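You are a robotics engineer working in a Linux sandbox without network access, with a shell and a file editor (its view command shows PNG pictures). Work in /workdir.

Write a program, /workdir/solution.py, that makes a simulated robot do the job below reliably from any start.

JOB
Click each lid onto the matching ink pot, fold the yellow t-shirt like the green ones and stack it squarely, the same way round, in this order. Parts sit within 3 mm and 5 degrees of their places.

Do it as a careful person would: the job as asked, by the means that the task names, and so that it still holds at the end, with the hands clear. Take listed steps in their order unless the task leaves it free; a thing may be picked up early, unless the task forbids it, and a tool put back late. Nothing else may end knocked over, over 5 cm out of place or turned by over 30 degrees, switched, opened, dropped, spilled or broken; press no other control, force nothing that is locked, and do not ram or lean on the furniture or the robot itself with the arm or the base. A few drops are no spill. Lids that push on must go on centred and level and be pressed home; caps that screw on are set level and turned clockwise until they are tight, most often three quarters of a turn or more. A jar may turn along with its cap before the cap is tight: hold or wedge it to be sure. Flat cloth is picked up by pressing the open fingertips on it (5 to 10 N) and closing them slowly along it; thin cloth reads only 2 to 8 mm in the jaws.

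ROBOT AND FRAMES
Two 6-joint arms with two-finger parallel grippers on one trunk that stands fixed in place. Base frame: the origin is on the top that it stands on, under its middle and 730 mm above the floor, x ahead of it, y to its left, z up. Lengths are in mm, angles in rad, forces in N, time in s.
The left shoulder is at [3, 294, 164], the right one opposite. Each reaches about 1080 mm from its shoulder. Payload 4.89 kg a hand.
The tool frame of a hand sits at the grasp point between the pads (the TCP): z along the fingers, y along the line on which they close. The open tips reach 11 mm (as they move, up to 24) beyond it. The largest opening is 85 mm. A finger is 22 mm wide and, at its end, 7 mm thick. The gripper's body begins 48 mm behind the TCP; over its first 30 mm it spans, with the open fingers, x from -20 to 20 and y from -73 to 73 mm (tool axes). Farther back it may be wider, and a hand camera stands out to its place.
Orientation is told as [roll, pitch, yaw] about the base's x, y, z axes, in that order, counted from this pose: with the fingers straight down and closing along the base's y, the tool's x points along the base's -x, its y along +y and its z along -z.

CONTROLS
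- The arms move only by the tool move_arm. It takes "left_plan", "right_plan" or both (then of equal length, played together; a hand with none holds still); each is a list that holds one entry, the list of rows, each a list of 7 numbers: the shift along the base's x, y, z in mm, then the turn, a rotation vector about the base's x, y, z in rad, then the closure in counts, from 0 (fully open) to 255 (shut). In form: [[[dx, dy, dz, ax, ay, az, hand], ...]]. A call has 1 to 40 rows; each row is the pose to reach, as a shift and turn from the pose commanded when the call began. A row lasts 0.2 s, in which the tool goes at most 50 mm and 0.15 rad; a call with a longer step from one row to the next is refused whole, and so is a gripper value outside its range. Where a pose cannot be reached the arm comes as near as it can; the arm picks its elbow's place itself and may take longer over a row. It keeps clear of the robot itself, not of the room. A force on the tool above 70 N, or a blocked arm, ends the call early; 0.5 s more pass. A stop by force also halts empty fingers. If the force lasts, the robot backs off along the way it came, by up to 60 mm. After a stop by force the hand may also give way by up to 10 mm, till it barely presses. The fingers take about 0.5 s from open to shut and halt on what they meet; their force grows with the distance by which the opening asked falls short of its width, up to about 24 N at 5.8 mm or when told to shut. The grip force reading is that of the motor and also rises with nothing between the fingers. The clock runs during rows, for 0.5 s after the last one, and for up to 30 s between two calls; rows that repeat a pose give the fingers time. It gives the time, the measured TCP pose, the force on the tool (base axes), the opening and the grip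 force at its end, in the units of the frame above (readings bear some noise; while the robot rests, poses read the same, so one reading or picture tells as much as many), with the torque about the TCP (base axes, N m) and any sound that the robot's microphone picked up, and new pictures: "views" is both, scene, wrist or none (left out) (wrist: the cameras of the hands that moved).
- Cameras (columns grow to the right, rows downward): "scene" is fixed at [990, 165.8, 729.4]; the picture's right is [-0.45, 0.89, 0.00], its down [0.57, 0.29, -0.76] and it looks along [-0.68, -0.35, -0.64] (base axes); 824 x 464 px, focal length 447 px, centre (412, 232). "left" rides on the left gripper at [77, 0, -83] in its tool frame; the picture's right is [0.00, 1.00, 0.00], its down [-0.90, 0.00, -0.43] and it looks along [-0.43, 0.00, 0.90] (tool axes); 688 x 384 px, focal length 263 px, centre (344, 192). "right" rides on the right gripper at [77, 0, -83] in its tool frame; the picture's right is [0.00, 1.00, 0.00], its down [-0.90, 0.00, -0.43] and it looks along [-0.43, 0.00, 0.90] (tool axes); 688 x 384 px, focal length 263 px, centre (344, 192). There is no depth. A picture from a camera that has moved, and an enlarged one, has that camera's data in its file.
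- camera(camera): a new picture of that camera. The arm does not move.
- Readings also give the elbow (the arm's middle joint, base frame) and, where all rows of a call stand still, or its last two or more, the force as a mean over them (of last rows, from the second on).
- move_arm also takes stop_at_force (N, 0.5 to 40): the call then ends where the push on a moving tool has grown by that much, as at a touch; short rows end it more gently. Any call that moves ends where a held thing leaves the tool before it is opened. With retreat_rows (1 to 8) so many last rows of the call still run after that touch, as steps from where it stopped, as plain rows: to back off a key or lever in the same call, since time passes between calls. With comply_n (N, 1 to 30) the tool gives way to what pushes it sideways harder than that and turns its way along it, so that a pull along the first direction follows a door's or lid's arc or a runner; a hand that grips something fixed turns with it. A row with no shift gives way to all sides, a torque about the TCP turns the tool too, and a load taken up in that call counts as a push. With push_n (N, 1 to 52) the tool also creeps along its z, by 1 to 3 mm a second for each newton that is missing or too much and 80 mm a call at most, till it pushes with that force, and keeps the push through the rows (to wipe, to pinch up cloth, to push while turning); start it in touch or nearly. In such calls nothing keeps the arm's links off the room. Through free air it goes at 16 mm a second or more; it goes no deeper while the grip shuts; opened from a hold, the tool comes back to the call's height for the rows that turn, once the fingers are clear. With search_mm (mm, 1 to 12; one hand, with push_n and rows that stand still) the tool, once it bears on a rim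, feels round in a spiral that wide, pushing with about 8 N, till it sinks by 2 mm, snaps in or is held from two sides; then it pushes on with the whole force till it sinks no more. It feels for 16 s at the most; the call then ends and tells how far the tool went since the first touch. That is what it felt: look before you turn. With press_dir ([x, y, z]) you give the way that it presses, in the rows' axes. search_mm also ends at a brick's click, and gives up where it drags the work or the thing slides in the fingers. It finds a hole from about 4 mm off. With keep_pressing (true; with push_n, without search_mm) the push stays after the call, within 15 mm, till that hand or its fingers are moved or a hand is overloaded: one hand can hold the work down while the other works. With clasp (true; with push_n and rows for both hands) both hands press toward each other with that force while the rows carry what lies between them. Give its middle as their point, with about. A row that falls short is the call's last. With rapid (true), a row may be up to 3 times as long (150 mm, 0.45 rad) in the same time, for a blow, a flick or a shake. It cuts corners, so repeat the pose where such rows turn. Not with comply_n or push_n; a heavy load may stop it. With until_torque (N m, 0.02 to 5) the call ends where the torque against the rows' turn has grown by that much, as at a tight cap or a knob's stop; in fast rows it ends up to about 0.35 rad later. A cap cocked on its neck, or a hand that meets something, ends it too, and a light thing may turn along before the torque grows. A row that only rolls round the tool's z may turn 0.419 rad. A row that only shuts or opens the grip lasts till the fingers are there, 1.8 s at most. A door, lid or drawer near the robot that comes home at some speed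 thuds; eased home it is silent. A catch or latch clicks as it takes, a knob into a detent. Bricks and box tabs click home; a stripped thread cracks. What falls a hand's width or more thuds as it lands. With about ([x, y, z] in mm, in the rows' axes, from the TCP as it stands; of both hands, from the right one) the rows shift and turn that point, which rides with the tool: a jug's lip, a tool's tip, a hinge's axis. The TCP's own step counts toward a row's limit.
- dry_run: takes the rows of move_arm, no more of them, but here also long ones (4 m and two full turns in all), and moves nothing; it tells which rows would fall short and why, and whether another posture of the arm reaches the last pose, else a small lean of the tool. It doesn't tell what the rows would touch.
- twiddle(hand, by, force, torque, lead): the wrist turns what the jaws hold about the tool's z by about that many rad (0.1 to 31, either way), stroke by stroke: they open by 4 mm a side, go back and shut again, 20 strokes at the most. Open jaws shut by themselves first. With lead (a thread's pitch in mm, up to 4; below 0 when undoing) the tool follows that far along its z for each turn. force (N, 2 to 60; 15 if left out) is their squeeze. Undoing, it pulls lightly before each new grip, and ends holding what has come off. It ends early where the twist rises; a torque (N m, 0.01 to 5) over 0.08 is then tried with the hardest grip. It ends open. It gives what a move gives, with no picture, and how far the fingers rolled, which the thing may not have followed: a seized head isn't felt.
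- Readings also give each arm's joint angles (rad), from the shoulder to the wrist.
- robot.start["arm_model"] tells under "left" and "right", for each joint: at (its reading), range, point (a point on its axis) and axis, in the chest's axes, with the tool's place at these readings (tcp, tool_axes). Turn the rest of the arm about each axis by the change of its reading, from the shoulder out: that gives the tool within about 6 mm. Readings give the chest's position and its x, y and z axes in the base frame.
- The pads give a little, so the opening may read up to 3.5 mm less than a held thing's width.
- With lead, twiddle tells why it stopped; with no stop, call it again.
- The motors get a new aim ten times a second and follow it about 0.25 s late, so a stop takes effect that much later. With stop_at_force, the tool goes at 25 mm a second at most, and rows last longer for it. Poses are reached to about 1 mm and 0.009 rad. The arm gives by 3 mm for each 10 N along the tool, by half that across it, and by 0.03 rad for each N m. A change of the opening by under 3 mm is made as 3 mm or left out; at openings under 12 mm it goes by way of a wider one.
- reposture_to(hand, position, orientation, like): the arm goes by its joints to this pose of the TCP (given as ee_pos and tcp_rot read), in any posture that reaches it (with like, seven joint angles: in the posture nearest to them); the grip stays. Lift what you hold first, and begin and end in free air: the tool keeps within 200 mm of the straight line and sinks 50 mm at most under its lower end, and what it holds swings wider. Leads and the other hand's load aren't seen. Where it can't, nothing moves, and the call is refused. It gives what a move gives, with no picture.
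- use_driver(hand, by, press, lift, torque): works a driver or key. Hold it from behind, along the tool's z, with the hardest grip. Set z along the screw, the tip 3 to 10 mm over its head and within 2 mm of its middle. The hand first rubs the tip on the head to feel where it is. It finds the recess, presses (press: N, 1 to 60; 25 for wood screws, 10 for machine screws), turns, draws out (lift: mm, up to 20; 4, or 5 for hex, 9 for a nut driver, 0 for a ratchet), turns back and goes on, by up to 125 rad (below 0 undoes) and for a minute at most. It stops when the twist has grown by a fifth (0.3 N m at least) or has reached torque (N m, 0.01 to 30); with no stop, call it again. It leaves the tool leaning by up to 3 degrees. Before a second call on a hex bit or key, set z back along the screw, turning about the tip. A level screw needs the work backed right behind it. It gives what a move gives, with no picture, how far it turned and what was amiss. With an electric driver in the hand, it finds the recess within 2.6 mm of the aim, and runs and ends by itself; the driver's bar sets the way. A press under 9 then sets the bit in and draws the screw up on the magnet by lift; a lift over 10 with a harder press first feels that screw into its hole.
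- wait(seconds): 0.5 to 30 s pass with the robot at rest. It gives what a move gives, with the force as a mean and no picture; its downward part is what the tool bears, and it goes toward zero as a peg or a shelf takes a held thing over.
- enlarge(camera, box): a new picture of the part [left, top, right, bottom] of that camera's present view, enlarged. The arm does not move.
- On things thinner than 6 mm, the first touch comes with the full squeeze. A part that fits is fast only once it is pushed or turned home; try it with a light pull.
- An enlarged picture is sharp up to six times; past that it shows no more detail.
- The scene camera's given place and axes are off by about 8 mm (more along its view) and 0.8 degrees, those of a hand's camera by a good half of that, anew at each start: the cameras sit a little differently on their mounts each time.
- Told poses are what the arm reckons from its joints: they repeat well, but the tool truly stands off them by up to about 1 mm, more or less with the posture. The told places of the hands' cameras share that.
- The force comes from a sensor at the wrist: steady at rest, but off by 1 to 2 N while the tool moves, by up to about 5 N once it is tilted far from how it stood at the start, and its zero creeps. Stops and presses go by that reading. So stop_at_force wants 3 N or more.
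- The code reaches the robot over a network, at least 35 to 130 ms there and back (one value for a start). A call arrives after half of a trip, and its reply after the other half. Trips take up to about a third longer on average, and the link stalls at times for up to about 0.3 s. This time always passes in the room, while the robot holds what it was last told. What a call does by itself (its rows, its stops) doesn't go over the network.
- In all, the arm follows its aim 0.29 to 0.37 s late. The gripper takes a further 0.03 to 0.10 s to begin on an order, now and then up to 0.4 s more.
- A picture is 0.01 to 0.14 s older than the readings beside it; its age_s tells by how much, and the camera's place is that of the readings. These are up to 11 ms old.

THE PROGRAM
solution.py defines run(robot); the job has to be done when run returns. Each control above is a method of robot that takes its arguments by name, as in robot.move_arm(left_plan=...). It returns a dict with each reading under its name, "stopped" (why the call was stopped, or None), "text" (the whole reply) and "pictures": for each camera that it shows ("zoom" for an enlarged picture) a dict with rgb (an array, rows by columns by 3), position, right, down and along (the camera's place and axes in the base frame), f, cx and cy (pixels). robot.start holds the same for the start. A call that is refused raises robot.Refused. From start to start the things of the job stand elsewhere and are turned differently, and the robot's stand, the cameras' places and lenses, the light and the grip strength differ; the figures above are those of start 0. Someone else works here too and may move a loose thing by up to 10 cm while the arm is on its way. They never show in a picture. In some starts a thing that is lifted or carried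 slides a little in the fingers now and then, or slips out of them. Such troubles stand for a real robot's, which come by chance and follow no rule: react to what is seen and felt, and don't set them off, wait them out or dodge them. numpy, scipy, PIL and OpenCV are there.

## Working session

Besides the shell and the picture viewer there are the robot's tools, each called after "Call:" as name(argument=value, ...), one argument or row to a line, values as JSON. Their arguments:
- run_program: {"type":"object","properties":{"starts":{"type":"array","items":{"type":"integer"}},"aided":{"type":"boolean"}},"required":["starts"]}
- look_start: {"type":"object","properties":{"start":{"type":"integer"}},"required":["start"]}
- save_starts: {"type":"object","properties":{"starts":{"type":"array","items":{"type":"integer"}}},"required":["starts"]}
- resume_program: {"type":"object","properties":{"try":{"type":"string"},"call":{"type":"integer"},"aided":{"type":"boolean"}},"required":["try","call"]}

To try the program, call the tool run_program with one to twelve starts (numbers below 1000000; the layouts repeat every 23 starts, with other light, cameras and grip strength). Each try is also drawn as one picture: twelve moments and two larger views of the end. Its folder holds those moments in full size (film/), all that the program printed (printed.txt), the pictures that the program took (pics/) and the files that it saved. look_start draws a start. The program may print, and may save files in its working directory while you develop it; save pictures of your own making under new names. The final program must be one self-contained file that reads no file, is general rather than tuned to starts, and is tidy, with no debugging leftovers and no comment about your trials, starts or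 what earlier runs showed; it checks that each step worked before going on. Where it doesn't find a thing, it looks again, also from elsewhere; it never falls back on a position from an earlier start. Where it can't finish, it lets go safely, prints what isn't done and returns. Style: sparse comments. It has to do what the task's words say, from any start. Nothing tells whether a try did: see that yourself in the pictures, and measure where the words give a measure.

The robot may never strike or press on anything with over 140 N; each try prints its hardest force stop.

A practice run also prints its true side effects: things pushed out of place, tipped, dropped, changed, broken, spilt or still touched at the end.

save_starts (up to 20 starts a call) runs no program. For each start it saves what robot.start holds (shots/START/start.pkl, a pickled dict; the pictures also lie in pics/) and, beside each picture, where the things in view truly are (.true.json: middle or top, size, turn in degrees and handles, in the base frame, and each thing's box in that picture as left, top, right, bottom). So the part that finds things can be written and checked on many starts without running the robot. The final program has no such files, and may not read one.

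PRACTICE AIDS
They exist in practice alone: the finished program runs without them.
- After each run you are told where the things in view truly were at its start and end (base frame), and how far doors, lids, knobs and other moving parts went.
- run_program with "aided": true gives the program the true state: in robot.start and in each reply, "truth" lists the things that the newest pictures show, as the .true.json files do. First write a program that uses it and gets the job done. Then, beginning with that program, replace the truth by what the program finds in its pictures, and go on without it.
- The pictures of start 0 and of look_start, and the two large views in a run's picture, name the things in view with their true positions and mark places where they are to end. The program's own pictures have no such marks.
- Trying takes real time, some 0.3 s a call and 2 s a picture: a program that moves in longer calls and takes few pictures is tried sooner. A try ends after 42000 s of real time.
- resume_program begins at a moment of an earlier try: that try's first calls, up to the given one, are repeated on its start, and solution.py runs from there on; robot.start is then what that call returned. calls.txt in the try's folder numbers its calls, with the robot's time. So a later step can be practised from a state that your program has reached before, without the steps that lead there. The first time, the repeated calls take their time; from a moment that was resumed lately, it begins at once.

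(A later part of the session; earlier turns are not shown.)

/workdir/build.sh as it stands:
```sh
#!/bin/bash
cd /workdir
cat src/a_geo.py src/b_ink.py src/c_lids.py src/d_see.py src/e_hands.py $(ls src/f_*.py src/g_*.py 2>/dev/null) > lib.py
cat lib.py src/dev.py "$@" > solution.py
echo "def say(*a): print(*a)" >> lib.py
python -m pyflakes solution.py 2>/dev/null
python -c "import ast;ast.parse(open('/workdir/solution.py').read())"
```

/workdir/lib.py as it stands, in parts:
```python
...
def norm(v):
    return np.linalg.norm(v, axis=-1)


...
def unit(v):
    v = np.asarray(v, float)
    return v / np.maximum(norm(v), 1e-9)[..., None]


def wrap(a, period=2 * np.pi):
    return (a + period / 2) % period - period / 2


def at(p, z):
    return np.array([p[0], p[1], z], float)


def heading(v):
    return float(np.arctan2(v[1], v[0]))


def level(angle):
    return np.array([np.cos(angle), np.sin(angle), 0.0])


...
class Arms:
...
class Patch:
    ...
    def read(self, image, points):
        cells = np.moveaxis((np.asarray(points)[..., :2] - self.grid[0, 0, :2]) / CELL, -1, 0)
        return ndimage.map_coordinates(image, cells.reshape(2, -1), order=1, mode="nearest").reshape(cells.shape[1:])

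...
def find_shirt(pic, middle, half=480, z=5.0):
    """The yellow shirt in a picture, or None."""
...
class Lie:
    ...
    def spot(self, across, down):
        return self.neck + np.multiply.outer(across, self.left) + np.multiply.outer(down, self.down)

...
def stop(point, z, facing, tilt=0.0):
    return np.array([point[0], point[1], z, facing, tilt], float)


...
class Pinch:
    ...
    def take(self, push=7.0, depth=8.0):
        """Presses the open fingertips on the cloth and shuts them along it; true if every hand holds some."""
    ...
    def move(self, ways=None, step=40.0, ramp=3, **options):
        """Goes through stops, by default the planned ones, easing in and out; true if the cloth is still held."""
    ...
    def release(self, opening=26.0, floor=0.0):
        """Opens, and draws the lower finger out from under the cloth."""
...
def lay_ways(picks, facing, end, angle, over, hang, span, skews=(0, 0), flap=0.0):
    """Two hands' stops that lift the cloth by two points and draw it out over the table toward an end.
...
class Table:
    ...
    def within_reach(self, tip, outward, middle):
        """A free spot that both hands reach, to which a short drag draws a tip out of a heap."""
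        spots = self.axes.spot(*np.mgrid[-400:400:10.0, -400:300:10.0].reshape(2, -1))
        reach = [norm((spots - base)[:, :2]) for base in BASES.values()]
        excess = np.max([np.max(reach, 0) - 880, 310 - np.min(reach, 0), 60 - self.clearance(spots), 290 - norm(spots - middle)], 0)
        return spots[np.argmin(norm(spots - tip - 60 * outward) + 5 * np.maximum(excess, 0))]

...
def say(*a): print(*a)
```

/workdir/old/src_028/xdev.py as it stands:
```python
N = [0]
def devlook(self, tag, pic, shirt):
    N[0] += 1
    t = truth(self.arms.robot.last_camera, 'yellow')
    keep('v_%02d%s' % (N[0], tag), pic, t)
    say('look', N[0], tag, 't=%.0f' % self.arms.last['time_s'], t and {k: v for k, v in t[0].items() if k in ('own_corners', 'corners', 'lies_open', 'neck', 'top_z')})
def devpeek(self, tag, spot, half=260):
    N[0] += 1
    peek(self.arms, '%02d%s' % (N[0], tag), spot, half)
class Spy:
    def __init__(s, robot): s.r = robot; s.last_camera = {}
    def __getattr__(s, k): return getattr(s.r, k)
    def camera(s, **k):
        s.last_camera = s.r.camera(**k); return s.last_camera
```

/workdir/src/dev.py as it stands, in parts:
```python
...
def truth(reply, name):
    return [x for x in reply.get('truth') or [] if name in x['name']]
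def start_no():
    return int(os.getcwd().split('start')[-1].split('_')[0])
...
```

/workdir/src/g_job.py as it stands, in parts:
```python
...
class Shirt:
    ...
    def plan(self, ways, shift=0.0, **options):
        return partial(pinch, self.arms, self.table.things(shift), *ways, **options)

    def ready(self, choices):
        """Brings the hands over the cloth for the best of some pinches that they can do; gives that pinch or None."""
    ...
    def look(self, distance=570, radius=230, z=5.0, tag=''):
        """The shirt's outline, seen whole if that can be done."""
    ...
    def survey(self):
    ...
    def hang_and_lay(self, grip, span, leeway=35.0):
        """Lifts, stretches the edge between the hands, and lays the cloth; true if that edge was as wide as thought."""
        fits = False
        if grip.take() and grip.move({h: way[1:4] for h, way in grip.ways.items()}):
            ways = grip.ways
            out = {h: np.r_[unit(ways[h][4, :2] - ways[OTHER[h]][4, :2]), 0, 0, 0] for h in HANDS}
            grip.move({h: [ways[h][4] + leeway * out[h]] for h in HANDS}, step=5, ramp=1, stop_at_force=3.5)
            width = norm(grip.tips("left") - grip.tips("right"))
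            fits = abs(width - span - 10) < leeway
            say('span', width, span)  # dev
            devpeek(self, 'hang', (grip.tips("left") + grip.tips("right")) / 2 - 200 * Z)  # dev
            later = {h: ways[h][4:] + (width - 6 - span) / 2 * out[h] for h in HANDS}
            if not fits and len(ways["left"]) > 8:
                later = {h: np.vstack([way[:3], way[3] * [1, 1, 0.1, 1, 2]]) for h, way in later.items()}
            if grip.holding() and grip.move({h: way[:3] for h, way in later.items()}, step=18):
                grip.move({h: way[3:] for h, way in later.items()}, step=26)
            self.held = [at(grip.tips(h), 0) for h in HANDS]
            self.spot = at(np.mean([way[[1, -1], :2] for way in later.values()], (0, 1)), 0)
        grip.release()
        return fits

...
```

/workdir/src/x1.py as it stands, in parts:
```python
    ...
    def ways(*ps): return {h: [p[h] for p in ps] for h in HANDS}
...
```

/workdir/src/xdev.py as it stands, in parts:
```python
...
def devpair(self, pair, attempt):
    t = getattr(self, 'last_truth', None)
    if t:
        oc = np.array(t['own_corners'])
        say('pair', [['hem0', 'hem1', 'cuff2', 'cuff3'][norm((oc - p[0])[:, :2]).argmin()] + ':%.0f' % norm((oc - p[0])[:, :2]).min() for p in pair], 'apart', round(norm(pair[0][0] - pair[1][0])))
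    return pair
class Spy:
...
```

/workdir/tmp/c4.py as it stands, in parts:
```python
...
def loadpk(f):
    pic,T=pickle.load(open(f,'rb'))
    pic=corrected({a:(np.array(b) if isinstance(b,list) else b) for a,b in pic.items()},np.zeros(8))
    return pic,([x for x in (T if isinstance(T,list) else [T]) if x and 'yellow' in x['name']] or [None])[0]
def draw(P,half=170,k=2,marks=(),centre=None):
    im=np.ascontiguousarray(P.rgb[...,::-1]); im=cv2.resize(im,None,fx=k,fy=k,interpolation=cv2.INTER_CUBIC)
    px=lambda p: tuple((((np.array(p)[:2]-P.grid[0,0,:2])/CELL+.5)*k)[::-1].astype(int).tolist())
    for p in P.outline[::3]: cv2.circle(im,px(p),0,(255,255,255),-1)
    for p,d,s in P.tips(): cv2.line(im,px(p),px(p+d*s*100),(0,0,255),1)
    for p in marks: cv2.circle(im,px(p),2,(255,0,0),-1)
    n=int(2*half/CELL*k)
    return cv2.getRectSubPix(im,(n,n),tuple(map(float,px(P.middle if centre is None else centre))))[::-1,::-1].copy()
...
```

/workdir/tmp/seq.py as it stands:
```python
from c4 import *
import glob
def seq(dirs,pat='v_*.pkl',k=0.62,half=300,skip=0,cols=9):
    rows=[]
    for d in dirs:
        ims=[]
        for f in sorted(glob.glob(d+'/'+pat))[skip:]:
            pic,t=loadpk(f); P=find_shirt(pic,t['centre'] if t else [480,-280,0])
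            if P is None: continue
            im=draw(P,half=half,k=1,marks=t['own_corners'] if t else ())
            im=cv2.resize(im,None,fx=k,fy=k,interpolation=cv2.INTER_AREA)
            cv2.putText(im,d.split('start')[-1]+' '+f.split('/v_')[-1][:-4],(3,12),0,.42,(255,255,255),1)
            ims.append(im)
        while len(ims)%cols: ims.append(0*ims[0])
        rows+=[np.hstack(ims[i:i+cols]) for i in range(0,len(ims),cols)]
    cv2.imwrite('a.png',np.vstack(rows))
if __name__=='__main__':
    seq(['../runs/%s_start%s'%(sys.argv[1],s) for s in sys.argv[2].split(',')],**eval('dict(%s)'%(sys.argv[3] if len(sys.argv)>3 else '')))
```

```bash
cd /workdir/tmp; cat c4.py | head -40; ls ../runs/02[0-8]*/v_* | awk -F/ '{print $3"/"$4}' | tr '\n' ' ' | cut -c1-2500; python - <<'E'
from c4 import *
ims=[]
for s in (0,1,2,9,13,15,20,22):
    pic,t=loadpk('../runs/029_start%d/v_02spread.pkl'%s); P=find_shirt(pic,t['centre'])
    im=draw(P,half=190,k=2,marks=t['own_corners']); ims.append(im)
cv2.imwrite('a.png',np.vstack([np.hstack(ims[:4]),np.hstack(ims[4:])]))
E
```

```text
from c1 import *
import time
def loadpk(f):
    pic,T=pickle.load(open(f,'rb'))
    pic=corrected({a:(np.array(b) if isinstance(b,list) else b) for a,b in pic.items()},np.zeros(8))
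    return pic,([x for x in (T if isinstance(T,list) else [T]) if x and 'yellow' in x['name']] or [None])[0]
def draw(P,half=170,k=2,marks=(),centre=None):
    im=np.ascontiguousarray(P.rgb[...,::-1]); im=cv2.resize(im,None,fx=k,fy=k,interpolation=cv2.INTER_CUBIC)
    px=lambda p: tuple((((np.array(p)[:2]-P.grid[0,0,:2])/CELL+.5)*k)[::-1].astype(int).tolist())
    for p in P.outline[::3]: cv2.circle(im,px(p),0,(255,255,255),-1)
    for p,d,s in P.tips(): cv2.line(im,px(p),px(p+d*s*100),(0,0,255),1)
    for p in marks: cv2.circle(im,px(p),2,(255,0,0),-1)
    n=int(2*half/CELL*k)
    return cv2.getRectSubPix(im,(n,n),tuple(map(float,px(P.middle if centre is None else centre))))[::-1,::-1].copy()
if __name__=='__main__':
    ims=[]
    for s in (1,2,4,12,8,13,17,19):
        pic,t=loadpk('/workdir/runs/008_start%d/v0.pkl'%s); t0=time.time()
        P=find_shirt(pic,t['centre']); ims.append(draw(P,marks=t['own_corners']))
        print(s,P.area,P.middle-t['centre'],[round(x[2],2) for x in P.tips()],round(time.time()-t0,2))
    cv2.imwrite('a.png',np.vstack([np.hstack(ims[:4]),np.hstack(ims[4:])]))
020_start1/v_0.pkl 020_start1/v_1.pkl 020_start1/v_2.pkl 020_start1/v_3.pkl 020_start12/v_0.pkl 020_start12/v_1.pkl 020_start12/v_2.pkl 020_start12/v_3.pkl 020_start13/v_0.pkl 020_start13/v_1.pkl 020_start13/v_2.pkl 020_start13/v_3.pkl 020_start17/v_0.pkl 020_start17/v_1.pkl 020_start17/v_2.pkl 020_start17/v_3.pkl 020_start19/v_0.pkl 020_start19/v_1.pkl 020_start19/v_2.pkl 020_start19/v_3.pkl 020_start2/v_0.pkl 020_start2/v_1.pkl 020_start2/v_2.pkl 020_start2/v_3.pkl 020_start4/v_0.pkl 020_start4/v_1.pkl 020_start4/v_2.pkl 020_start4/v_3.pkl 020_start8/v_0.pkl 020_start8/v_1.pkl 020_start8/v_2.pkl 020_start8/v_3.pkl 021_start19/v_0.pkl 021_start19/v_1.pkl 021_start19/v_half.pkl 021_start19/v_side0.pkl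 021_start19/v_side1.pkl 022_start2/v_0.pkl 022_start2/v_1.pkl 023_start0/v_01spread.pkl 023_start0/v_02spread.pkl 023_start0/v_04spread.pkl 023_start0/v_06spread.pkl 023_start0/v_07sleeves.pkl 023_start0/v_08side.pkl 023_start0/v_09side.pkl 023_start0/v_10half.pkl 023_start0/v_14end.pkl 023_start0/v_15end.pkl 023_start0/v_16end.pkl 023_start12/v_01spread.pkl 023_start12/v_02spread.pkl 023_start12/v_04spread.pkl 023_start12/v_05spread.pkl 023_start12/v_07spread.pkl 023_start12/v_08spread.pkl 023_start12/v_09side.pkl 023_start12/v_10side.pkl 023_start12/v_11half.pkl 023_start12/v_12half.pkl 023_start12/v_13half.pkl 023_start12/v_17end.pkl 023_start12/v_18end.pkl 023_start15/v_01spread.pkl 023_start15/v_02spread.pkl 023_start15/v_04spread.pkl 023_start15/v_06spread.pkl 023_start15/v_08spread.pkl 023_start15/v_10spread.pkl 023_start15/v_12spread.pkl 023_start17/v_01spread.pkl 023_start17/v_02spread.pkl 023_start17/v_04spread.pkl 023_start17/v_05spread.pkl 023_start17/v_07spread.pkl 023_start17/v_08side.pkl 023_start17/v_09side.pkl 023_start17/v_11half.pkl 023_start17/v_12end.pkl 023_start17/v_13end.pkl 023_start19/v_01spread.pkl 023_start19/v_02spread.pkl 023_start19/v_04spread.pkl 023_start19/v_06spread.pkl 023_start19/v_08spread.pkl 023_start19/v_10spread.pkl 023_start19/v_12spread.pkl 023_start2/v_01spread.pkl 023_start2/v_02spread.pkl 023_start2/v_04spread.pkl 023_start2/v_06spread.pkl 023_start2/v_07sleeves.pkl 023_start2/v_08side.pkl 023_start2/v_09side.pkl 023_start2/v_11half.pkl 023_start2/v_15end.pkl 023_start20/v_01spread.pkl 023_start20/v_02spread.pkl 023_start20/v_04spread.pkl 023_start20/v_05spread.pkl 023_start20/v_07spread.pkl 023_start20/v_09spread.pkl 023_start20/v_11spread.pkl 023_start20/v_13spread.pkl 023_start3/v_01spread.pkl 023_start3/v_02s
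```

View /workdir/tmp/a.png

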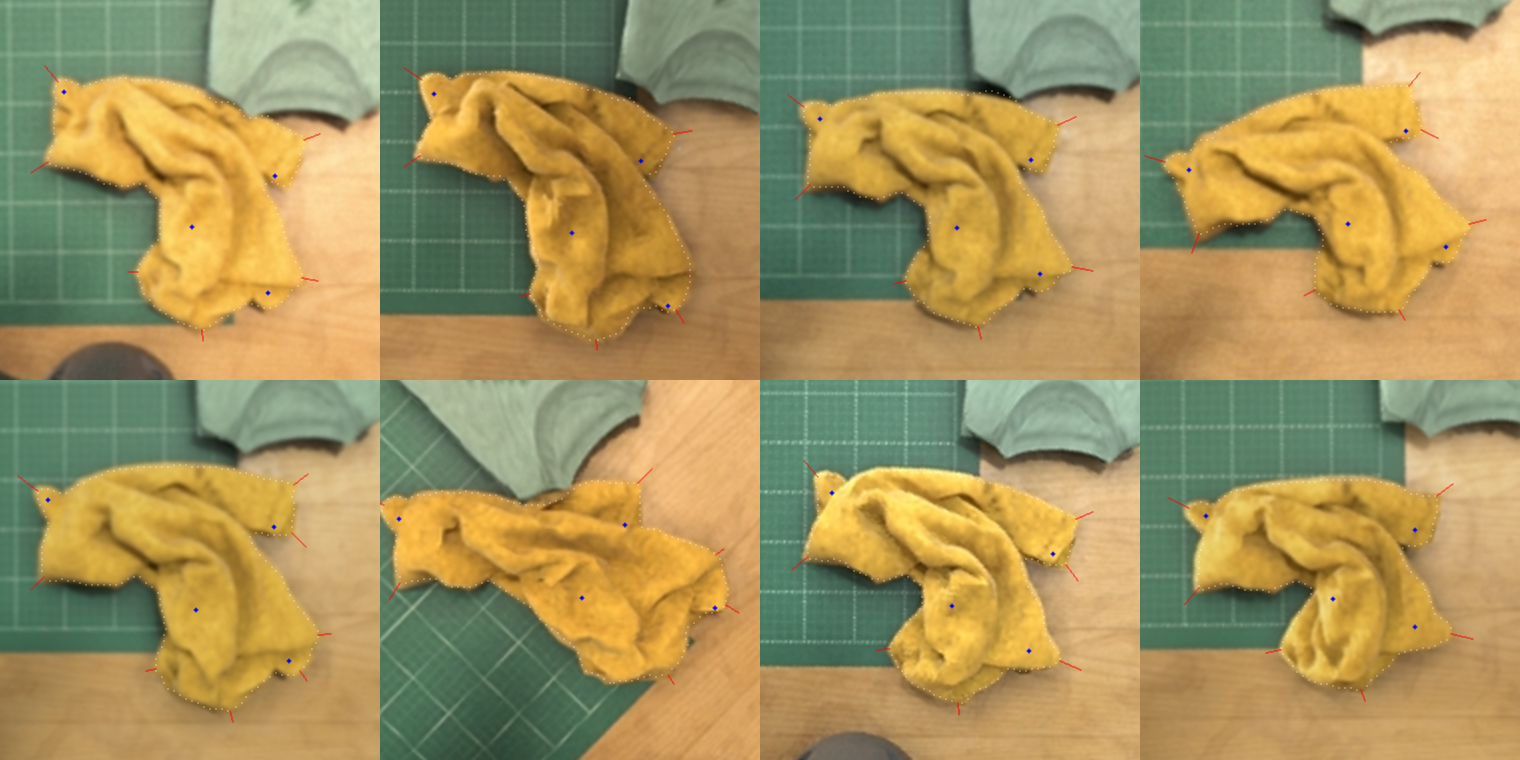

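```bash
cd /workdir/tmp; ls -d ../runs/023*; python seq.py 023 0,2,12,17,19 "skip=1,cols=6,k=0.85"
```

```text
../runs/023_start0
../runs/023_start12
../runs/023_start15
../runs/023_start17
../runs/023_start19
../runs/023_start2
../runs/023_start20
../runs/023_start3
../runs/023_start4
../runs/023_start5
../runs/023_start8
../runs/023_start9
```

View /workdir/tmp/a.png

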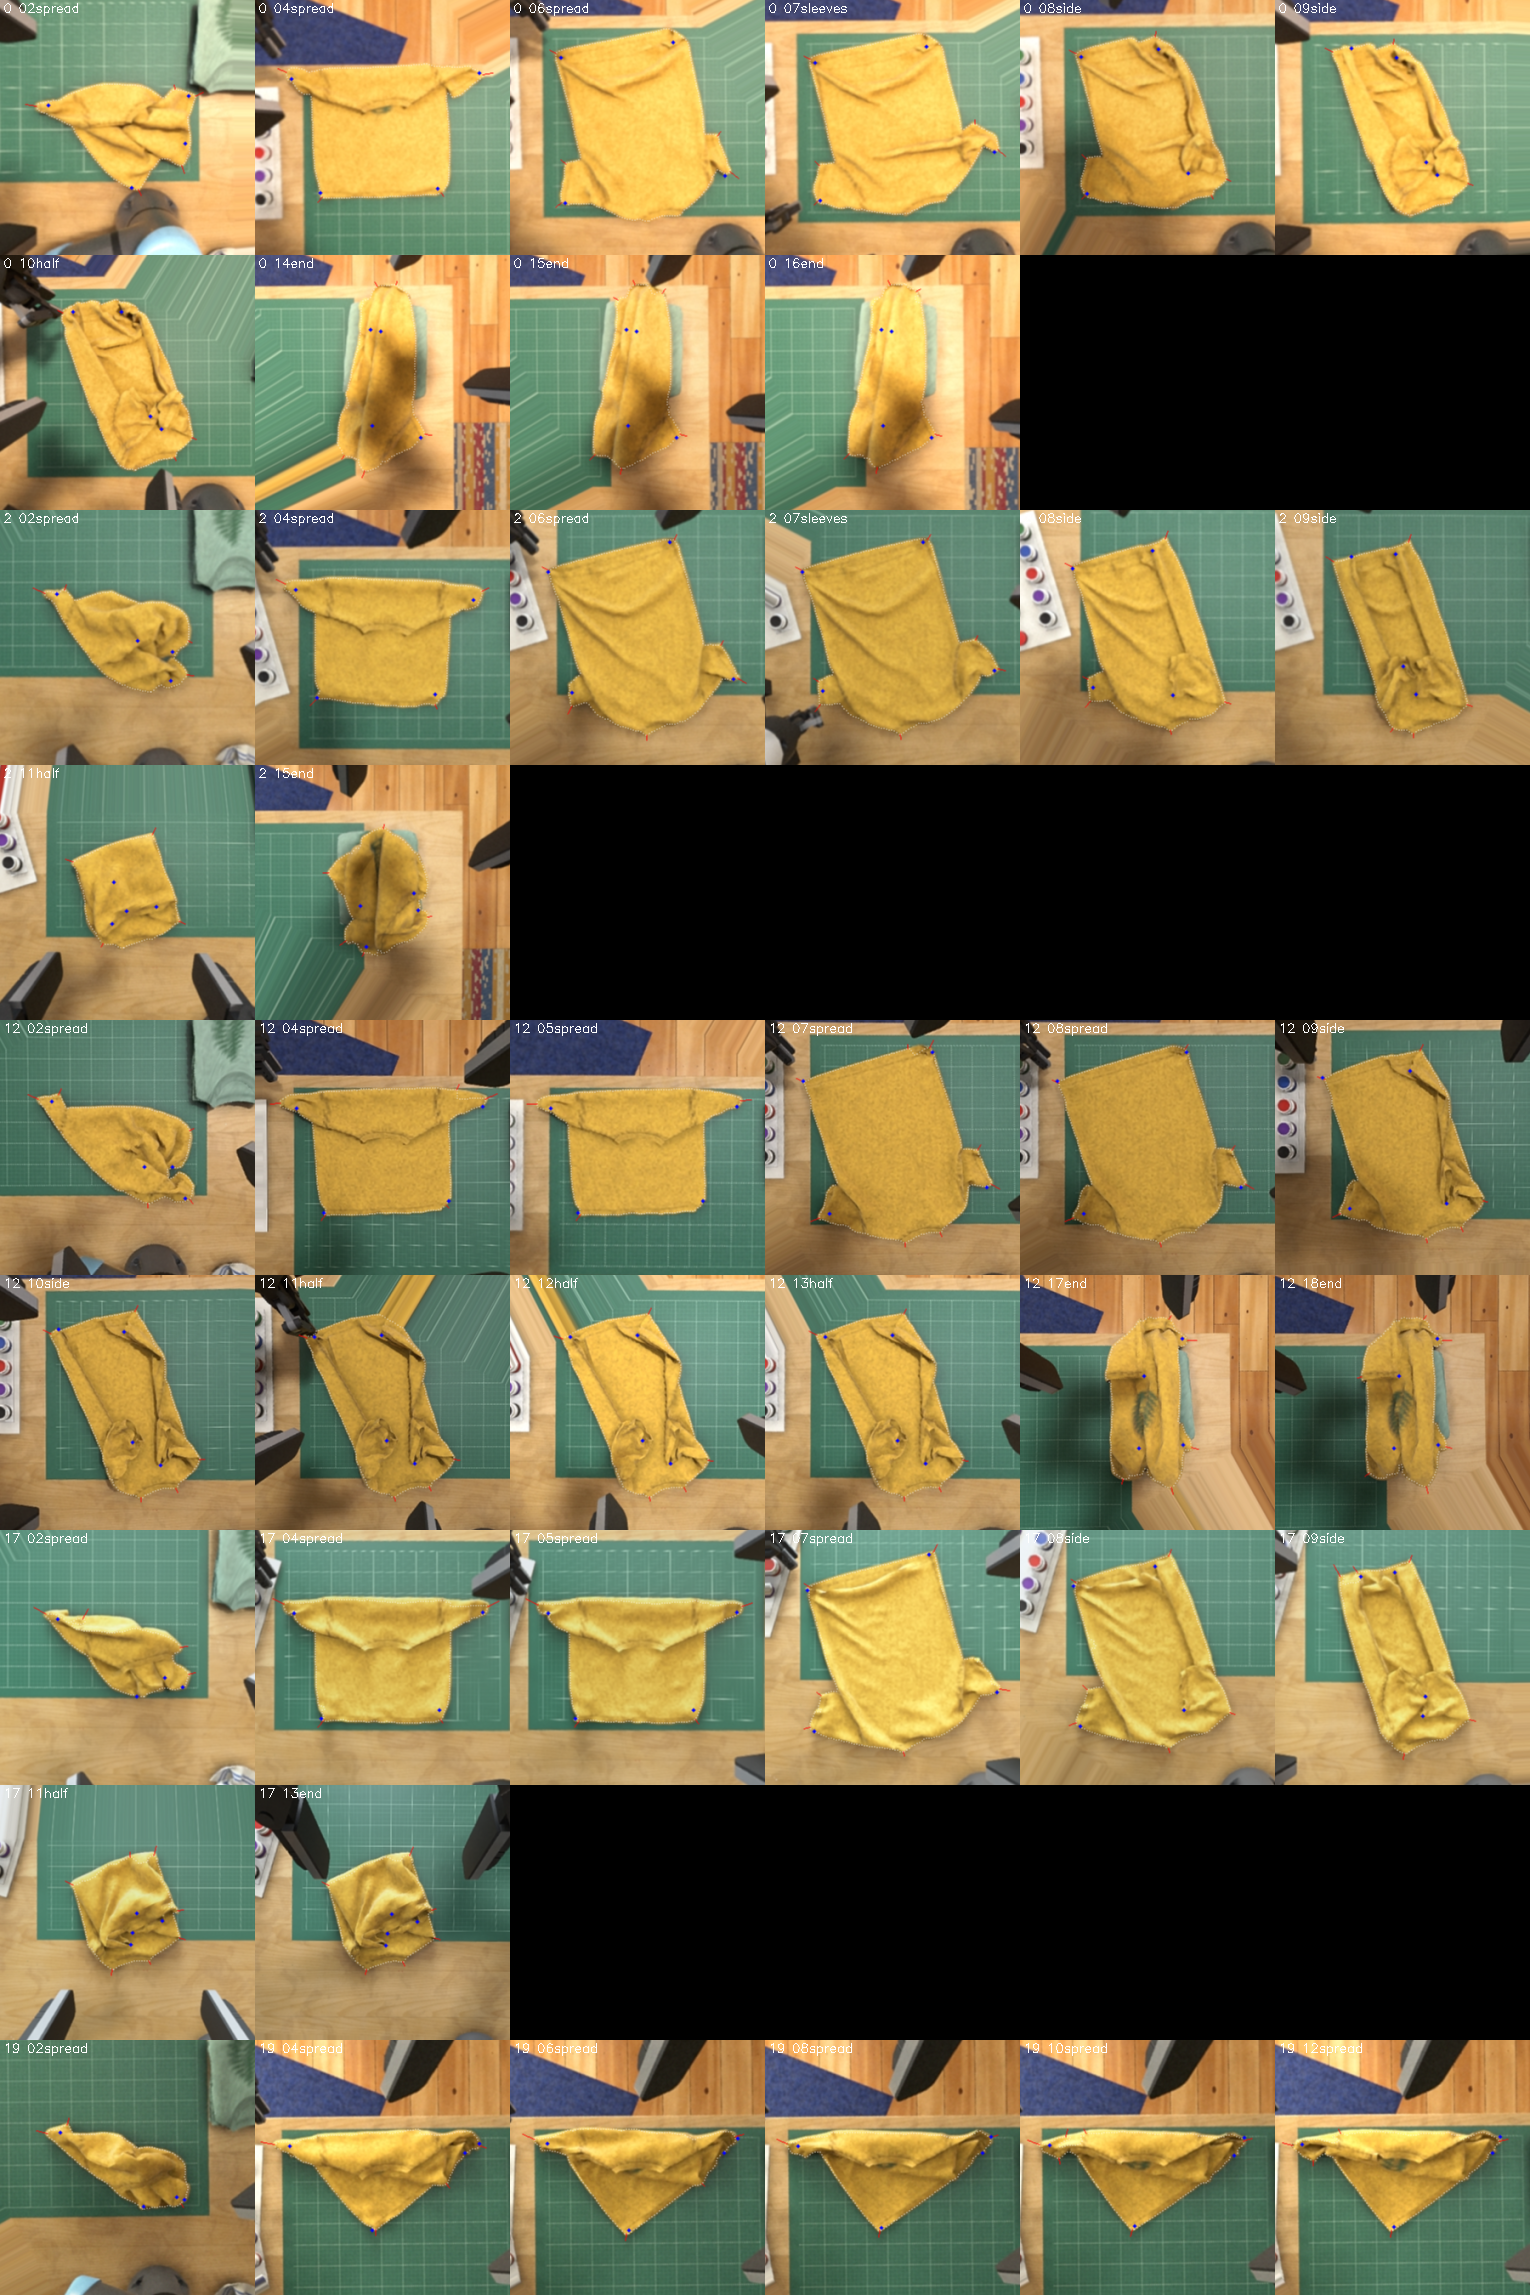

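```bash
cd /workdir/tmp; python - <<'E'
from c4 import *
ims=[]
for s in (2,9,22):
    pic,t=loadpk('../runs/029_start%d/v_01spread.pkl'%s); P=find_shirt(pic,t['centre'],z=12.)
    im=draw(P,half=125,k=4,marks=t['own_corners']+[t['neck']]); ims.append(im); print(pic['position'],t.keys())
cv2.imwrite('a.png',np.hstack(ims))
print(t)
E
ls ../runs/029_start2/film ../runs/029_start2/pics | head -60
```

```text
[ 322.45 -572.75  415.81] dict_keys(['name', 'centre', 'corners', 'top_z', 'own_corners', 'lies_open', 'neck'])
[ 361.94 -662.42  425.4 ] dict_keys(['name', 'centre', 'corners', 'top_z', 'own_corners', 'lies_open', 'neck'])
[ 308.67 -646.38  430.11] dict_keys(['name', 'centre', 'corners', 'top_z', 'own_corners', 'lies_open', 'neck'])
{'name': 'yellow t-shirt', 'centre': [357.0, -609.0, 33.0], 'corners': [[419.0, -532.0, 2.0], [279.0, -545.0, 3.0], [298.0, -683.0, 49.0], [455.0, -639.0, 2.0]], 'top_z': 111.0, 'own_corners': [[319.0, -577.0, 1.0], [378.0, -603.0, 1.0], [442.0, -623.0, 1.0], [283.0, -621.0, 1.0]], 'lies_open': 0.19, 'neck': [398.0, -621.0, 40.0]}
../runs/029_start2/film:
00_0s.png
01_24s.png
02_40s.png
03_75s.png
04_95s.png
05_108s.png
06_136s.png
07_153s.png
08_192s.png
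09_208s.png
10_242s.png
11_270s.png

../runs/029_start2/pics:
000_left.json
000_left.png
000_right.json
000_right.png
000_scene.json
000_scene.png
002_left.json
002_left.png
004_left.json
004_left.png
007_left.json
007_left.png
009_left.json
009_left.png
012_left.json
012_left.png
015_right.json
015_right.png
017_right.json
017_right.png
020_right.json
020_right.png
023_right.json
023_right.png
024_scene.json
024_scene.png
026_left.json
026_left.png
030_right.json
030_right.png
033_right.json
033_right.png
043_right.json
043_right.png
053_scene.json
053_scene.png
054_zoom.json
054_zoom.png
060_right.json
060_right.png
070_scene.json
070_scene.png
071_zoom.json
071_zoom.png
077_right.json
```

View /workdir/tmp/a.png

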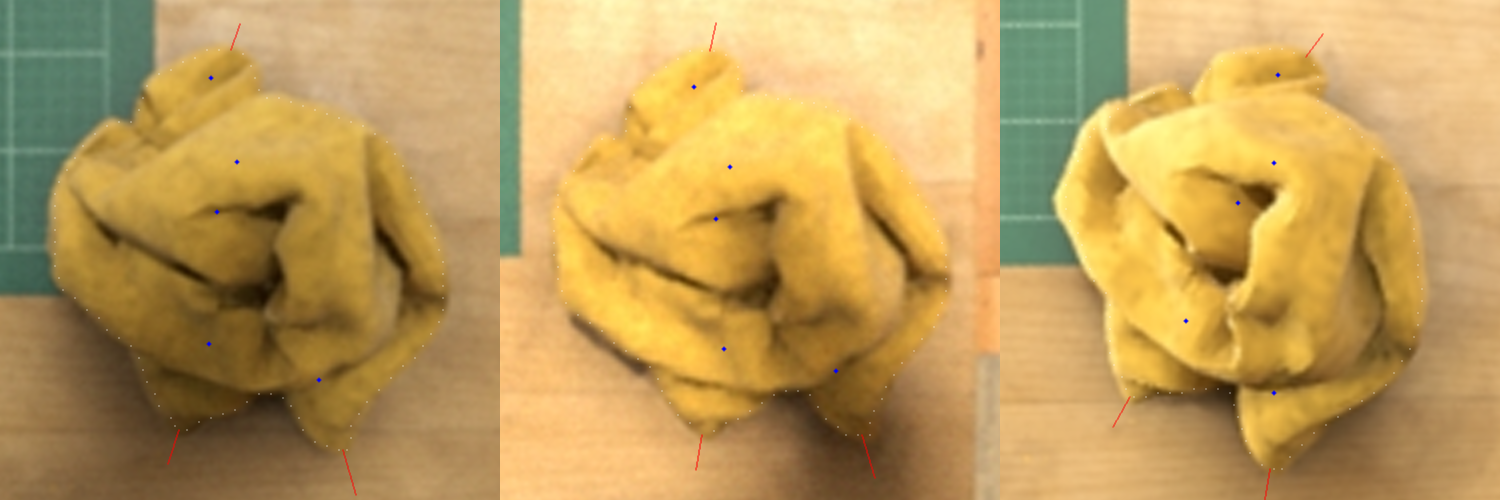

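```bash
cd /workdir; cat > src/x7.py <<'E'

SPAN, TRIES = 425, 6
def quick(robot):
    A = Arms(Spy(robot))
    t = truth(robot.start, 'ink pot strip')[0]
    S = Shirt(A, [np.array(t['centre']) + 52 * k * level(np.radians(t['yaw'] - 90)) for k in range(-2, 3)])
    S.choose_goals = lambda: 0
    S.survey()
    return A, S
VAR = {2: dict(), 25: dict(opening=40, back=10), 48: dict(out=70), 71: dict(z=150),
       13: dict(radial=1, opening=26), 36: dict(far=110), 59: dict(out=60, z=14), 82: dict(inset=8, opening=26, z=14)}
def run(robot):
    v = {**dict(inset=12, opening=30, back=0, out=0, z=50, radial=0, far=0), **VAR[start_no()]}
    say(v)
    try:
        A, S = quick(robot); T = S.table; ax = T.axes
        sh = S.look(420, 130, 12.0, tag='heap')
        tip, outward, _ = max(sh.tips(), key=lambda t: t[0] @ (ax.left + 1.5 * ax.down))
        radial = heading(tip - sh.middle)
        first = radial + np.radians(-65) if not v['radial'] else radial + 0.3
        pick = tip - v['inset'] * level(radial + 0.1) - (4 + v['back']) * level(radial + np.radians(-65))
        goal = T.within_reach(tip, outward, sh.middle); goal = goal + v['far'] * unit(ax.spot(100, 40) - goal)
        last = first + 0.6 * wrap(heading(goal - sh.middle) - radial)
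        p1 = pick + v['out'] * level(radial + 0.3) if v['out'] else pick + 0.15 * (goal - pick)
        way = [stop(pick, 0, first), stop(p1, 0.8 * v['z'], first), stop((p1 + goal) / 2, v['z'], (first + last) / 2), stop(goal, 12, last)]
        g = S.ready([(0, S.plan([way], opening=v['opening'], sweep=0))])
        if g.take():
            g.move(step=25)
        g.release(34); S.spot = (goal + sh.middle) / 2
        sh = S.look(450, 170, 8.0, tag='drag'); oc = np.array(S.last_truth['own_corners'], float)
        say('neck-cuff2', norm(oc[2] - S.last_truth['neck']), 'cuffs', norm(oc[2] - oc[3]))
        tips = sh.tips()
        pair = [min(tips, key=lambda t: norm((t[0] - oc[k])[:2])) for k in (2, 3)]
        devpair(S, pair, 0)
        picks = [t - 14 * o for t, o, _ in pair]
        if norm((pair[1][0] - oc[3])[:2]) < 70:
            picks[1] = (picks[1] + at(oc[3], 8)) / 2
            facing = heading(picks[0] - picks[1]) - np.pi / 2
            g = S.ready([(2 * abs(a) + 2 * abs(b), S.plan(lay_ways(picks, facing, ax.spot(30, T.front - 70), ax.angle, True, 325, 450, (a, b)), opening=34, sweep=0, inward=0.3))
                         for a in (0, 0.6, -0.6) for b in (0, 0.7, -0.7)])
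            S.hang_and_lay(g, 450)
            S.look(tag='T')
    except Exception:
        import traceback
        say(traceback.format_exc()[-700:])
    say('end t=%.0f' % A.last['time_s'])
E
python - <<'E'
s=open('/workdir/src/g_job.py').read()
s=s.replace('''            if not fits and len(ways["left"]) > 8:
                later = {h: np.vstack([way[:3], way[3] * [1, 1, 0.1, 1, 2]]) for h, way in later.items()}
''','''            if not fits and len(ways["left"]) > 8:
                later = {h: np.vstack([way[:3], way[3] * [1, 1, 0.1, 1, 2]]) for h, way in later.items()}
''')
open('/workdir/src/g_job.py','w').write(s)
E
./build.sh src/xdev.py src/x7.py
```

```text
(no output)
```

Call:
run_program(
  starts=[2,25,48,71,13,36,59,82],
  aided=true,
)

```text
start 2: the program ran to its end; ended at 68 s after 28 calls; force stops 0; side effects: none; picture: runs/030_start2/film.png
truly, at the start (base frame, mm): ink pot strip middle [571.0, 111.0, 21.0], turned 107.0 degrees; green pot lid middle [486.0, 173.0, 11.0], turned 107.0 degrees; blue pot lid middle [697.0, 220.0, 11.0], turned -17.0 degrees; red pot lid middle [426.0, 154.0, 11.0], turned 107.0 degrees; purple pot lid middle [607.0, 210.0, 11.0], turned 107.0 degrees; black pot lid middle [547.0, 191.0, 11.0], turned 107.0 degrees; yellow t-shirt middle [323.0, -590.0, 33.0], its own corners (two of the hem, then the upper outer ends) [[276.0, -573.0, 1.0], [342.0, -577.0, 1.0], [409.0, -574.0, 1.0], [258.0, -628.0, 1.0]], the middle of its top edge [367.0, -587.0, 39.0], 18% lying open; inking mat middle [559.0, 151.0, 3.0], turned 107.0 degrees; folded green t-shirt middle [611.0, -579.0, 31.0], turned 93.0 degrees; folded green t-shirt middle [612.0, -584.0, 10.0], turned 90.0 degrees
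truly, at the end (base frame, mm): ink pot strip middle [571.0, 111.0, 21.0], turned 107.0 degrees; green pot lid middle [486.0, 173.0, 11.0], turned 107.0 degrees; blue pot lid middle [697.0, 220.0, 11.0], turned -17.0 degrees; red pot lid middle [426.0, 154.0, 11.0], turned 107.0 degrees; purple pot lid middle [607.0, 210.0, 11.0], turned 107.0 degrees; black pot lid middle [547.0, 191.0, 11.0], turned 107.0 degrees; yellow t-shirt middle [631.0, -239.0, 8.0], its own corners (two of the hem, then the upper outer ends) [[460.0, -403.0, 3.0], [435.0, -128.0, 5.0], [703.0, 9.0, 5.0], [699.0, -426.0, 7.0]], the middle of its top edge [711.0, -191.0, 21.0], 68% lying open; inking mat middle [559.0, 151.0, 3.0], turned 107.0 degrees

start 25: the program ran to its end; ended at 54 s after 28 calls; force stops 0; side effects: none; picture: runs/030_start25/film.png
truly, at the start (base frame, mm): ink pot strip middle [571.0, 111.0, 21.0], turned 107.0 degrees; green pot lid middle [486.0, 173.0, 11.0], turned 107.0 degrees; blue pot lid middle [697.0, 220.0, 11.0], turned -17.0 degrees; red pot lid middle [426.0, 154.0, 11.0], turned 107.0 degrees; purple pot lid middle [607.0, 210.0, 11.0], turned 107.0 degrees; black pot lid middle [547.0, 191.0, 11.0], turned 107.0 degrees; yellow t-shirt middle [323.0, -590.0, 33.0], its own corners (two of the hem, then the upper outer ends) [[276.0, -573.0, 1.0], [342.0, -577.0, 1.0], [409.0, -574.0, 1.0], [258.0, -628.0, 1.0]], the middle of its top edge [367.0, -587.0, 39.0], 18% lying open; inking mat middle [559.0, 151.0, 3.0], turned 107.0 degrees; folded green t-shirt middle [611.0, -579.0, 31.0], turned 93.0 degrees; folded green t-shirt middle [612.0, -584.0, 10.0], turned 90.0 degrees
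truly, at the end (base frame, mm): ink pot strip middle [571.0, 111.0, 21.0], turned 107.0 degrees; green pot lid middle [486.0, 173.0, 11.0], turned 107.0 degrees; blue pot lid middle [697.0, 220.0, 11.0], turned -17.0 degrees; red pot lid middle [426.0, 154.0, 11.0], turned 107.0 degrees; purple pot lid middle [607.0, 210.0, 11.0], turned 107.0 degrees; black pot lid middle [547.0, 191.0, 11.0], turned 107.0 degrees; yellow t-shirt middle [639.0, -240.0, 8.0], its own corners (two of the hem, then the upper outer ends) [[456.0, -399.0, 4.0], [442.0, -117.0, 8.0], [719.0, -31.0, 8.0], [703.0, -438.0, 4.0]], the middle of its top edge [658.0, -209.0, 2.0], 69% lying open; inking mat middle [559.0, 151.0, 3.0], turned 107.0 degrees

start 48: the program ran to its end; ended at 68 s after 28 calls; force stops 0; side effects: none; picture: runs/030_start48/film.png
truly, at the start (base frame, mm): ink pot strip middle [571.0, 111.0, 21.0], turned 107.0 degrees; green pot lid middle [486.0, 173.0, 11.0], turned 107.0 degrees; blue pot lid middle [697.0, 220.0, 11.0], turned -17.0 degrees; red pot lid middle [426.0, 154.0, 11.0], turned 107.0 degrees; purple pot lid middle [607.0, 210.0, 11.0], turned 107.0 degrees; black pot lid middle [547.0, 191.0, 11.0], turned 107.0 degrees; yellow t-shirt middle [323.0, -590.0, 33.0], its own corners (two of the hem, then the upper outer ends) [[276.0, -573.0, 1.0], [342.0, -577.0, 1.0], [409.0, -574.0, 1.0], [258.0, -628.0, 1.0]], the middle of its top edge [367.0, -587.0, 39.0], 18% lying open; folded green t-shirt middle [611.0, -579.0, 31.0], turned 93.0 degrees; folded green t-shirt middle [612.0, -584.0, 10.0], turned 90.0 degrees; inking mat middle [559.0, 151.0, 3.0], turned 107.0 degrees
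truly, at the end (base frame, mm): ink pot strip middle [571.0, 111.0, 21.0], turned 107.0 degrees; green pot lid middle [486.0, 173.0, 11.0], turned 107.0 degrees; blue pot lid middle [697.0, 220.0, 11.0], turned -17.0 degrees; red pot lid middle [426.0, 154.0, 11.0], turned 107.0 degrees; purple pot lid middle [607.0, 210.0, 11.0], turned 107.0 degrees; black pot lid middle [547.0, 191.0, 11.0], turned 107.0 degrees; yellow t-shirt middle [651.0, -241.0, 7.0], its own corners (two of the hem, then the upper outer ends) [[458.0, -389.0, 9.0], [466.0, -118.0, 2.0], [752.0, -19.0, 13.0], [709.0, -440.0, 11.0]], the middle of its top edge [673.0, -209.0, 2.0], 69% lying open; inking mat middle [559.0, 151.0, 3.0], turned 107.0 degrees

start 71: the program ran to its end; ended at 59 s after 28 calls; force stops 0; side effects: none; picture: runs/030_start71/film.png
truly, at the start (base frame, mm): ink pot strip middle [571.0, 111.0, 21.0], turned 107.0 degrees; green pot lid middle [486.0, 173.0, 11.0], turned 107.0 degrees; blue pot lid middle [697.0, 220.0, 11.0], turned -17.0 degrees; red pot lid middle [426.0, 154.0, 11.0], turned 107.0 degrees; purple pot lid middle [607.0, 210.0, 11.0], turned 107.0 degrees; black pot lid middle [547.0, 191.0, 11.0], turned 107.0 degrees; yellow t-shirt middle [323.0, -590.0, 33.0], its own corners (two of the hem, then the upper outer ends) [[276.0, -573.0, 1.0], [342.0, -577.0, 1.0], [409.0, -574.0, 1.0], [258.0, -628.0, 1.0]], the middle of its top edge [367.0, -587.0, 39.0], 18% lying open; inking mat middle [559.0, 151.0, 3.0], turned 107.0 degrees; folded green t-shirt middle [611.0, -579.0, 31.0], turned 93.0 degrees; folded green t-shirt middle [612.0, -584.0, 10.0], turned 90.0 degrees
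truly, at the end (base frame, mm): ink pot strip middle [571.0, 111.0, 21.0], turned 107.0 degrees; green pot lid middle [486.0, 173.0, 11.0], turned 107.0 degrees; blue pot lid middle [697.0, 220.0, 11.0], turned -17.0 degrees; red pot lid middle [426.0, 154.0, 11.0], turned 107.0 degrees; purple pot lid middle [607.0, 210.0, 11.0], turned 107.0 degrees; black pot lid middle [547.0, 191.0, 11.0], turned 107.0 degrees; yellow t-shirt middle [641.0, -244.0, 7.0], its own corners (two of the hem, then the upper outer ends) [[453.0, -397.0, 2.0], [436.0, -122.0, 2.0], [723.0, -25.0, 7.0], [707.0, -444.0, 2.0]], the middle of its top edge [724.0, -203.0, 3.0], 76% lying open; inking mat middle [559.0, 151.0, 3.0], turned 107.0 degrees

start 13: the program ran to its end; ended at 57 s after 28 calls; force stops 0; side effects: none; picture: runs/030_start13/film.png
truly, at the start (base frame, mm): ink pot strip middle [527.0, 63.0, 21.0], turned 80.0 degrees; green pot lid middle [478.0, 179.0, 11.0], turned 126.0 degrees; blue pot lid middle [725.0, 151.0, 9.0], turned 110.0 degrees; red pot lid middle [410.0, 188.0, 11.0], turned -160.0 degrees; purple pot lid middle [644.0, 187.0, 11.0], turned -167.0 degrees; black pot lid middle [570.0, 181.0, 11.0], turned -73.0 degrees; yellow t-shirt middle [301.0, -618.0, 33.0], its own corners (two of the hem, then the upper outer ends) [[252.0, -607.0, 1.0], [317.0, -603.0, 1.0], [383.0, -591.0, 1.0], [241.0, -663.0, 1.0]], the middle of its top edge [343.0, -610.0, 40.0], 18% lying open; folded green t-shirt middle [610.0, -588.0, 31.0], turned 94.0 degrees; inking mat middle [560.0, 142.0, 3.0], turned 90.0 degrees; folded green t-shirt middle [609.0, -594.0, 10.0], turned 92.0 degrees
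truly, at the end (base frame, mm): ink pot strip middle [527.0, 63.0, 21.0], turned 80.0 degrees; green pot lid middle [478.0, 179.0, 11.0], turned 126.0 degrees; blue pot lid middle [725.0, 151.0, 9.0], turned 110.0 degrees; red pot lid middle [410.0, 188.0, 11.0], turned -160.0 degrees; purple pot lid middle [644.0, 187.0, 11.0], turned -167.0 degrees; black pot lid middle [570.0, 181.0, 11.0], turned -73.0 degrees; yellow t-shirt middle [630.0, -239.0, 6.0], its own corners (two of the hem, then the upper outer ends) [[454.0, -409.0, 3.0], [414.0, -129.0, 2.0], [704.0, -28.0, 6.0], [693.0, -433.0, 13.0]], the middle of its top edge [692.0, -191.0, 2.0], 76% lying open; inking mat middle [560.0, 142.0, 3.0], turned 90.0 degrees

start 36: the program ran to its end; ended at 58 s after 28 calls; force stops 0; side effects: none; picture: runs/030_start36/film.png
truly, at the start (base frame, mm): ink pot strip middle [527.0, 63.0, 21.0], turned 80.0 degrees; green pot lid middle [478.0, 179.0, 11.0], turned 126.0 degrees; blue pot lid middle [725.0, 151.0, 9.0], turned 110.0 degrees; red pot lid middle [410.0, 188.0, 11.0], turned -160.0 degrees; purple pot lid middle [644.0, 187.0, 11.0], turned -167.0 degrees; black pot lid middle [570.0, 181.0, 11.0], turned -73.0 degrees; yellow t-shirt middle [301.0, -618.0, 33.0], its own corners (two of the hem, then the upper outer ends) [[252.0, -607.0, 1.0], [317.0, -603.0, 1.0], [383.0, -591.0, 1.0], [241.0, -663.0, 1.0]], the middle of its top edge [343.0, -610.0, 40.0], 18% lying open; folded green t-shirt middle [610.0, -588.0, 31.0], turned 94.0 degrees; inking mat middle [560.0, 142.0, 3.0], turned 90.0 degrees; folded green t-shirt middle [609.0, -594.0, 10.0], turned 92.0 degrees
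truly, at the end (base frame, mm): ink pot strip middle [527.0, 63.0, 21.0], turned 80.0 degrees; green pot lid middle [478.0, 179.0, 11.0], turned 126.0 degrees; blue pot lid middle [725.0, 151.0, 9.0], turned 110.0 degrees; red pot lid middle [410.0, 188.0, 11.0], turned -160.0 degrees; purple pot lid middle [644.0, 187.0, 11.0], turned -167.0 degrees; black pot lid middle [570.0, 181.0, 11.0], turned -73.0 degrees; yellow t-shirt middle [631.0, -262.0, 6.0], its own corners (two of the hem, then the upper outer ends) [[447.0, -423.0, 4.0], [438.0, -135.0, 8.0], [715.0, -28.0, 4.0], [668.0, -470.0, 1.0]], the middle of its top edge [666.0, -233.0, 2.0], 72% lying open; inking mat middle [560.0, 142.0, 3.0], turned 90.0 degrees

start 59: the program ran to its end; ended at 71 s after 28 calls; force stops 0; side effects: none; picture: runs/030_start59/film.png
truly, at the start (base frame, mm): ink pot strip middle [527.0, 63.0, 21.0], turned 80.0 degrees; green pot lid middle [478.0, 179.0, 11.0], turned 126.0 degrees; blue pot lid middle [725.0, 151.0, 9.0], turned 110.0 degrees; red pot lid middle [410.0, 188.0, 11.0], turned -160.0 degrees; purple pot lid middle [644.0, 187.0, 11.0], turned -167.0 degrees; black pot lid middle [570.0, 181.0, 11.0], turned -73.0 degrees; yellow t-shirt middle [301.0, -618.0, 33.0], its own corners (two of the hem, then the upper outer ends) [[252.0, -607.0, 1.0], [317.0, -603.0, 1.0], [383.0, -591.0, 1.0], [241.0, -663.0, 1.0]], the middle of its top edge [343.0, -610.0, 40.0], 18% lying open; inking mat middle [560.0, 142.0, 3.0], turned 90.0 degrees; folded green t-shirt middle [610.0, -588.0, 31.0], turned 94.0 degrees; folded green t-shirt middle [609.0, -594.0, 10.0], turned 92.0 degrees
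truly, at the end (base frame, mm): ink pot strip middle [527.0, 63.0, 21.0], turned 80.0 degrees; green pot lid middle [478.0, 179.0, 11.0], turned 126.0 degrees; blue pot lid middle [725.0, 151.0, 9.0], turned 110.0 degrees; red pot lid middle [410.0, 188.0, 11.0], turned -160.0 degrees; purple pot lid middle [644.0, 187.0, 11.0], turned -167.0 degrees; black pot lid middle [570.0, 181.0, 11.0], turned -73.0 degrees; yellow t-shirt middle [631.0, -231.0, 7.0], its own corners (two of the hem, then the upper outer ends) [[450.0, -400.0, 8.0], [415.0, -119.0, 2.0], [700.0, -15.0, 7.0], [706.0, -418.0, 11.0]], the middle of its top edge [697.0, -178.0, 2.0], 75% lying open; inking mat middle [560.0, 142.0, 3.0], turned 90.0 degrees

start 82: the program ran to its end; ended at 62 s after 28 calls; force stops 0; side effects: none; picture: runs/030_start82/film.png
truly, at the start (base frame, mm): ink pot strip middle [527.0, 63.0, 21.0], turned 80.0 degrees; green pot lid middle [478.0, 179.0, 11.0], turned 126.0 degrees; blue pot lid middle [725.0, 151.0, 9.0], turned 110.0 degrees; red pot lid middle [410.0, 188.0, 11.0], turned -160.0 degrees; purple pot lid middle [644.0, 187.0, 11.0], turned -167.0 degrees; black pot lid middle [570.0, 181.0, 11.0], turned -73.0 degrees; yellow t-shirt middle [301.0, -618.0, 33.0], its own corners (two of the hem, then the upper outer ends) [[252.0, -607.0, 1.0], [317.0, -603.0, 1.0], [383.0, -591.0, 1.0], [241.0, -663.0, 1.0]], the middle of its top edge [343.0, -610.0, 40.0], 18% lying open; inking mat middle [560.0, 142.0, 3.0], turned 90.0 degrees; folded green t-shirt middle [610.0, -588.0, 31.0], turned 94.0 degrees; folded green t-shirt middle [609.0, -594.0, 10.0], turned 92.0 degrees
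truly, at the end (base frame, mm): ink pot strip middle [527.0, 63.0, 21.0], turned 80.0 degrees; green pot lid middle [478.0, 179.0, 11.0], turned 126.0 degrees; blue pot lid middle [725.0, 151.0, 9.0], turned 110.0 degrees; red pot lid middle [410.0, 188.0, 11.0], turned -160.0 degrees; purple pot lid middle [644.0, 187.0, 11.0], turned -167.0 degrees; black pot lid middle [570.0, 181.0, 11.0], turned -73.0 degrees; yellow t-shirt middle [644.0, -260.0, 7.0], its own corners (two of the hem, then the upper outer ends) [[470.0, -417.0, 3.0], [453.0, -144.0, 6.0], [711.0, -42.0, 12.0], [711.0, -451.0, 12.0]], the middle of its top edge [660.0, -219.0, 2.0], 69% lying open; inking mat middle [560.0, 142.0, 3.0], turned 90.0 degrees
```

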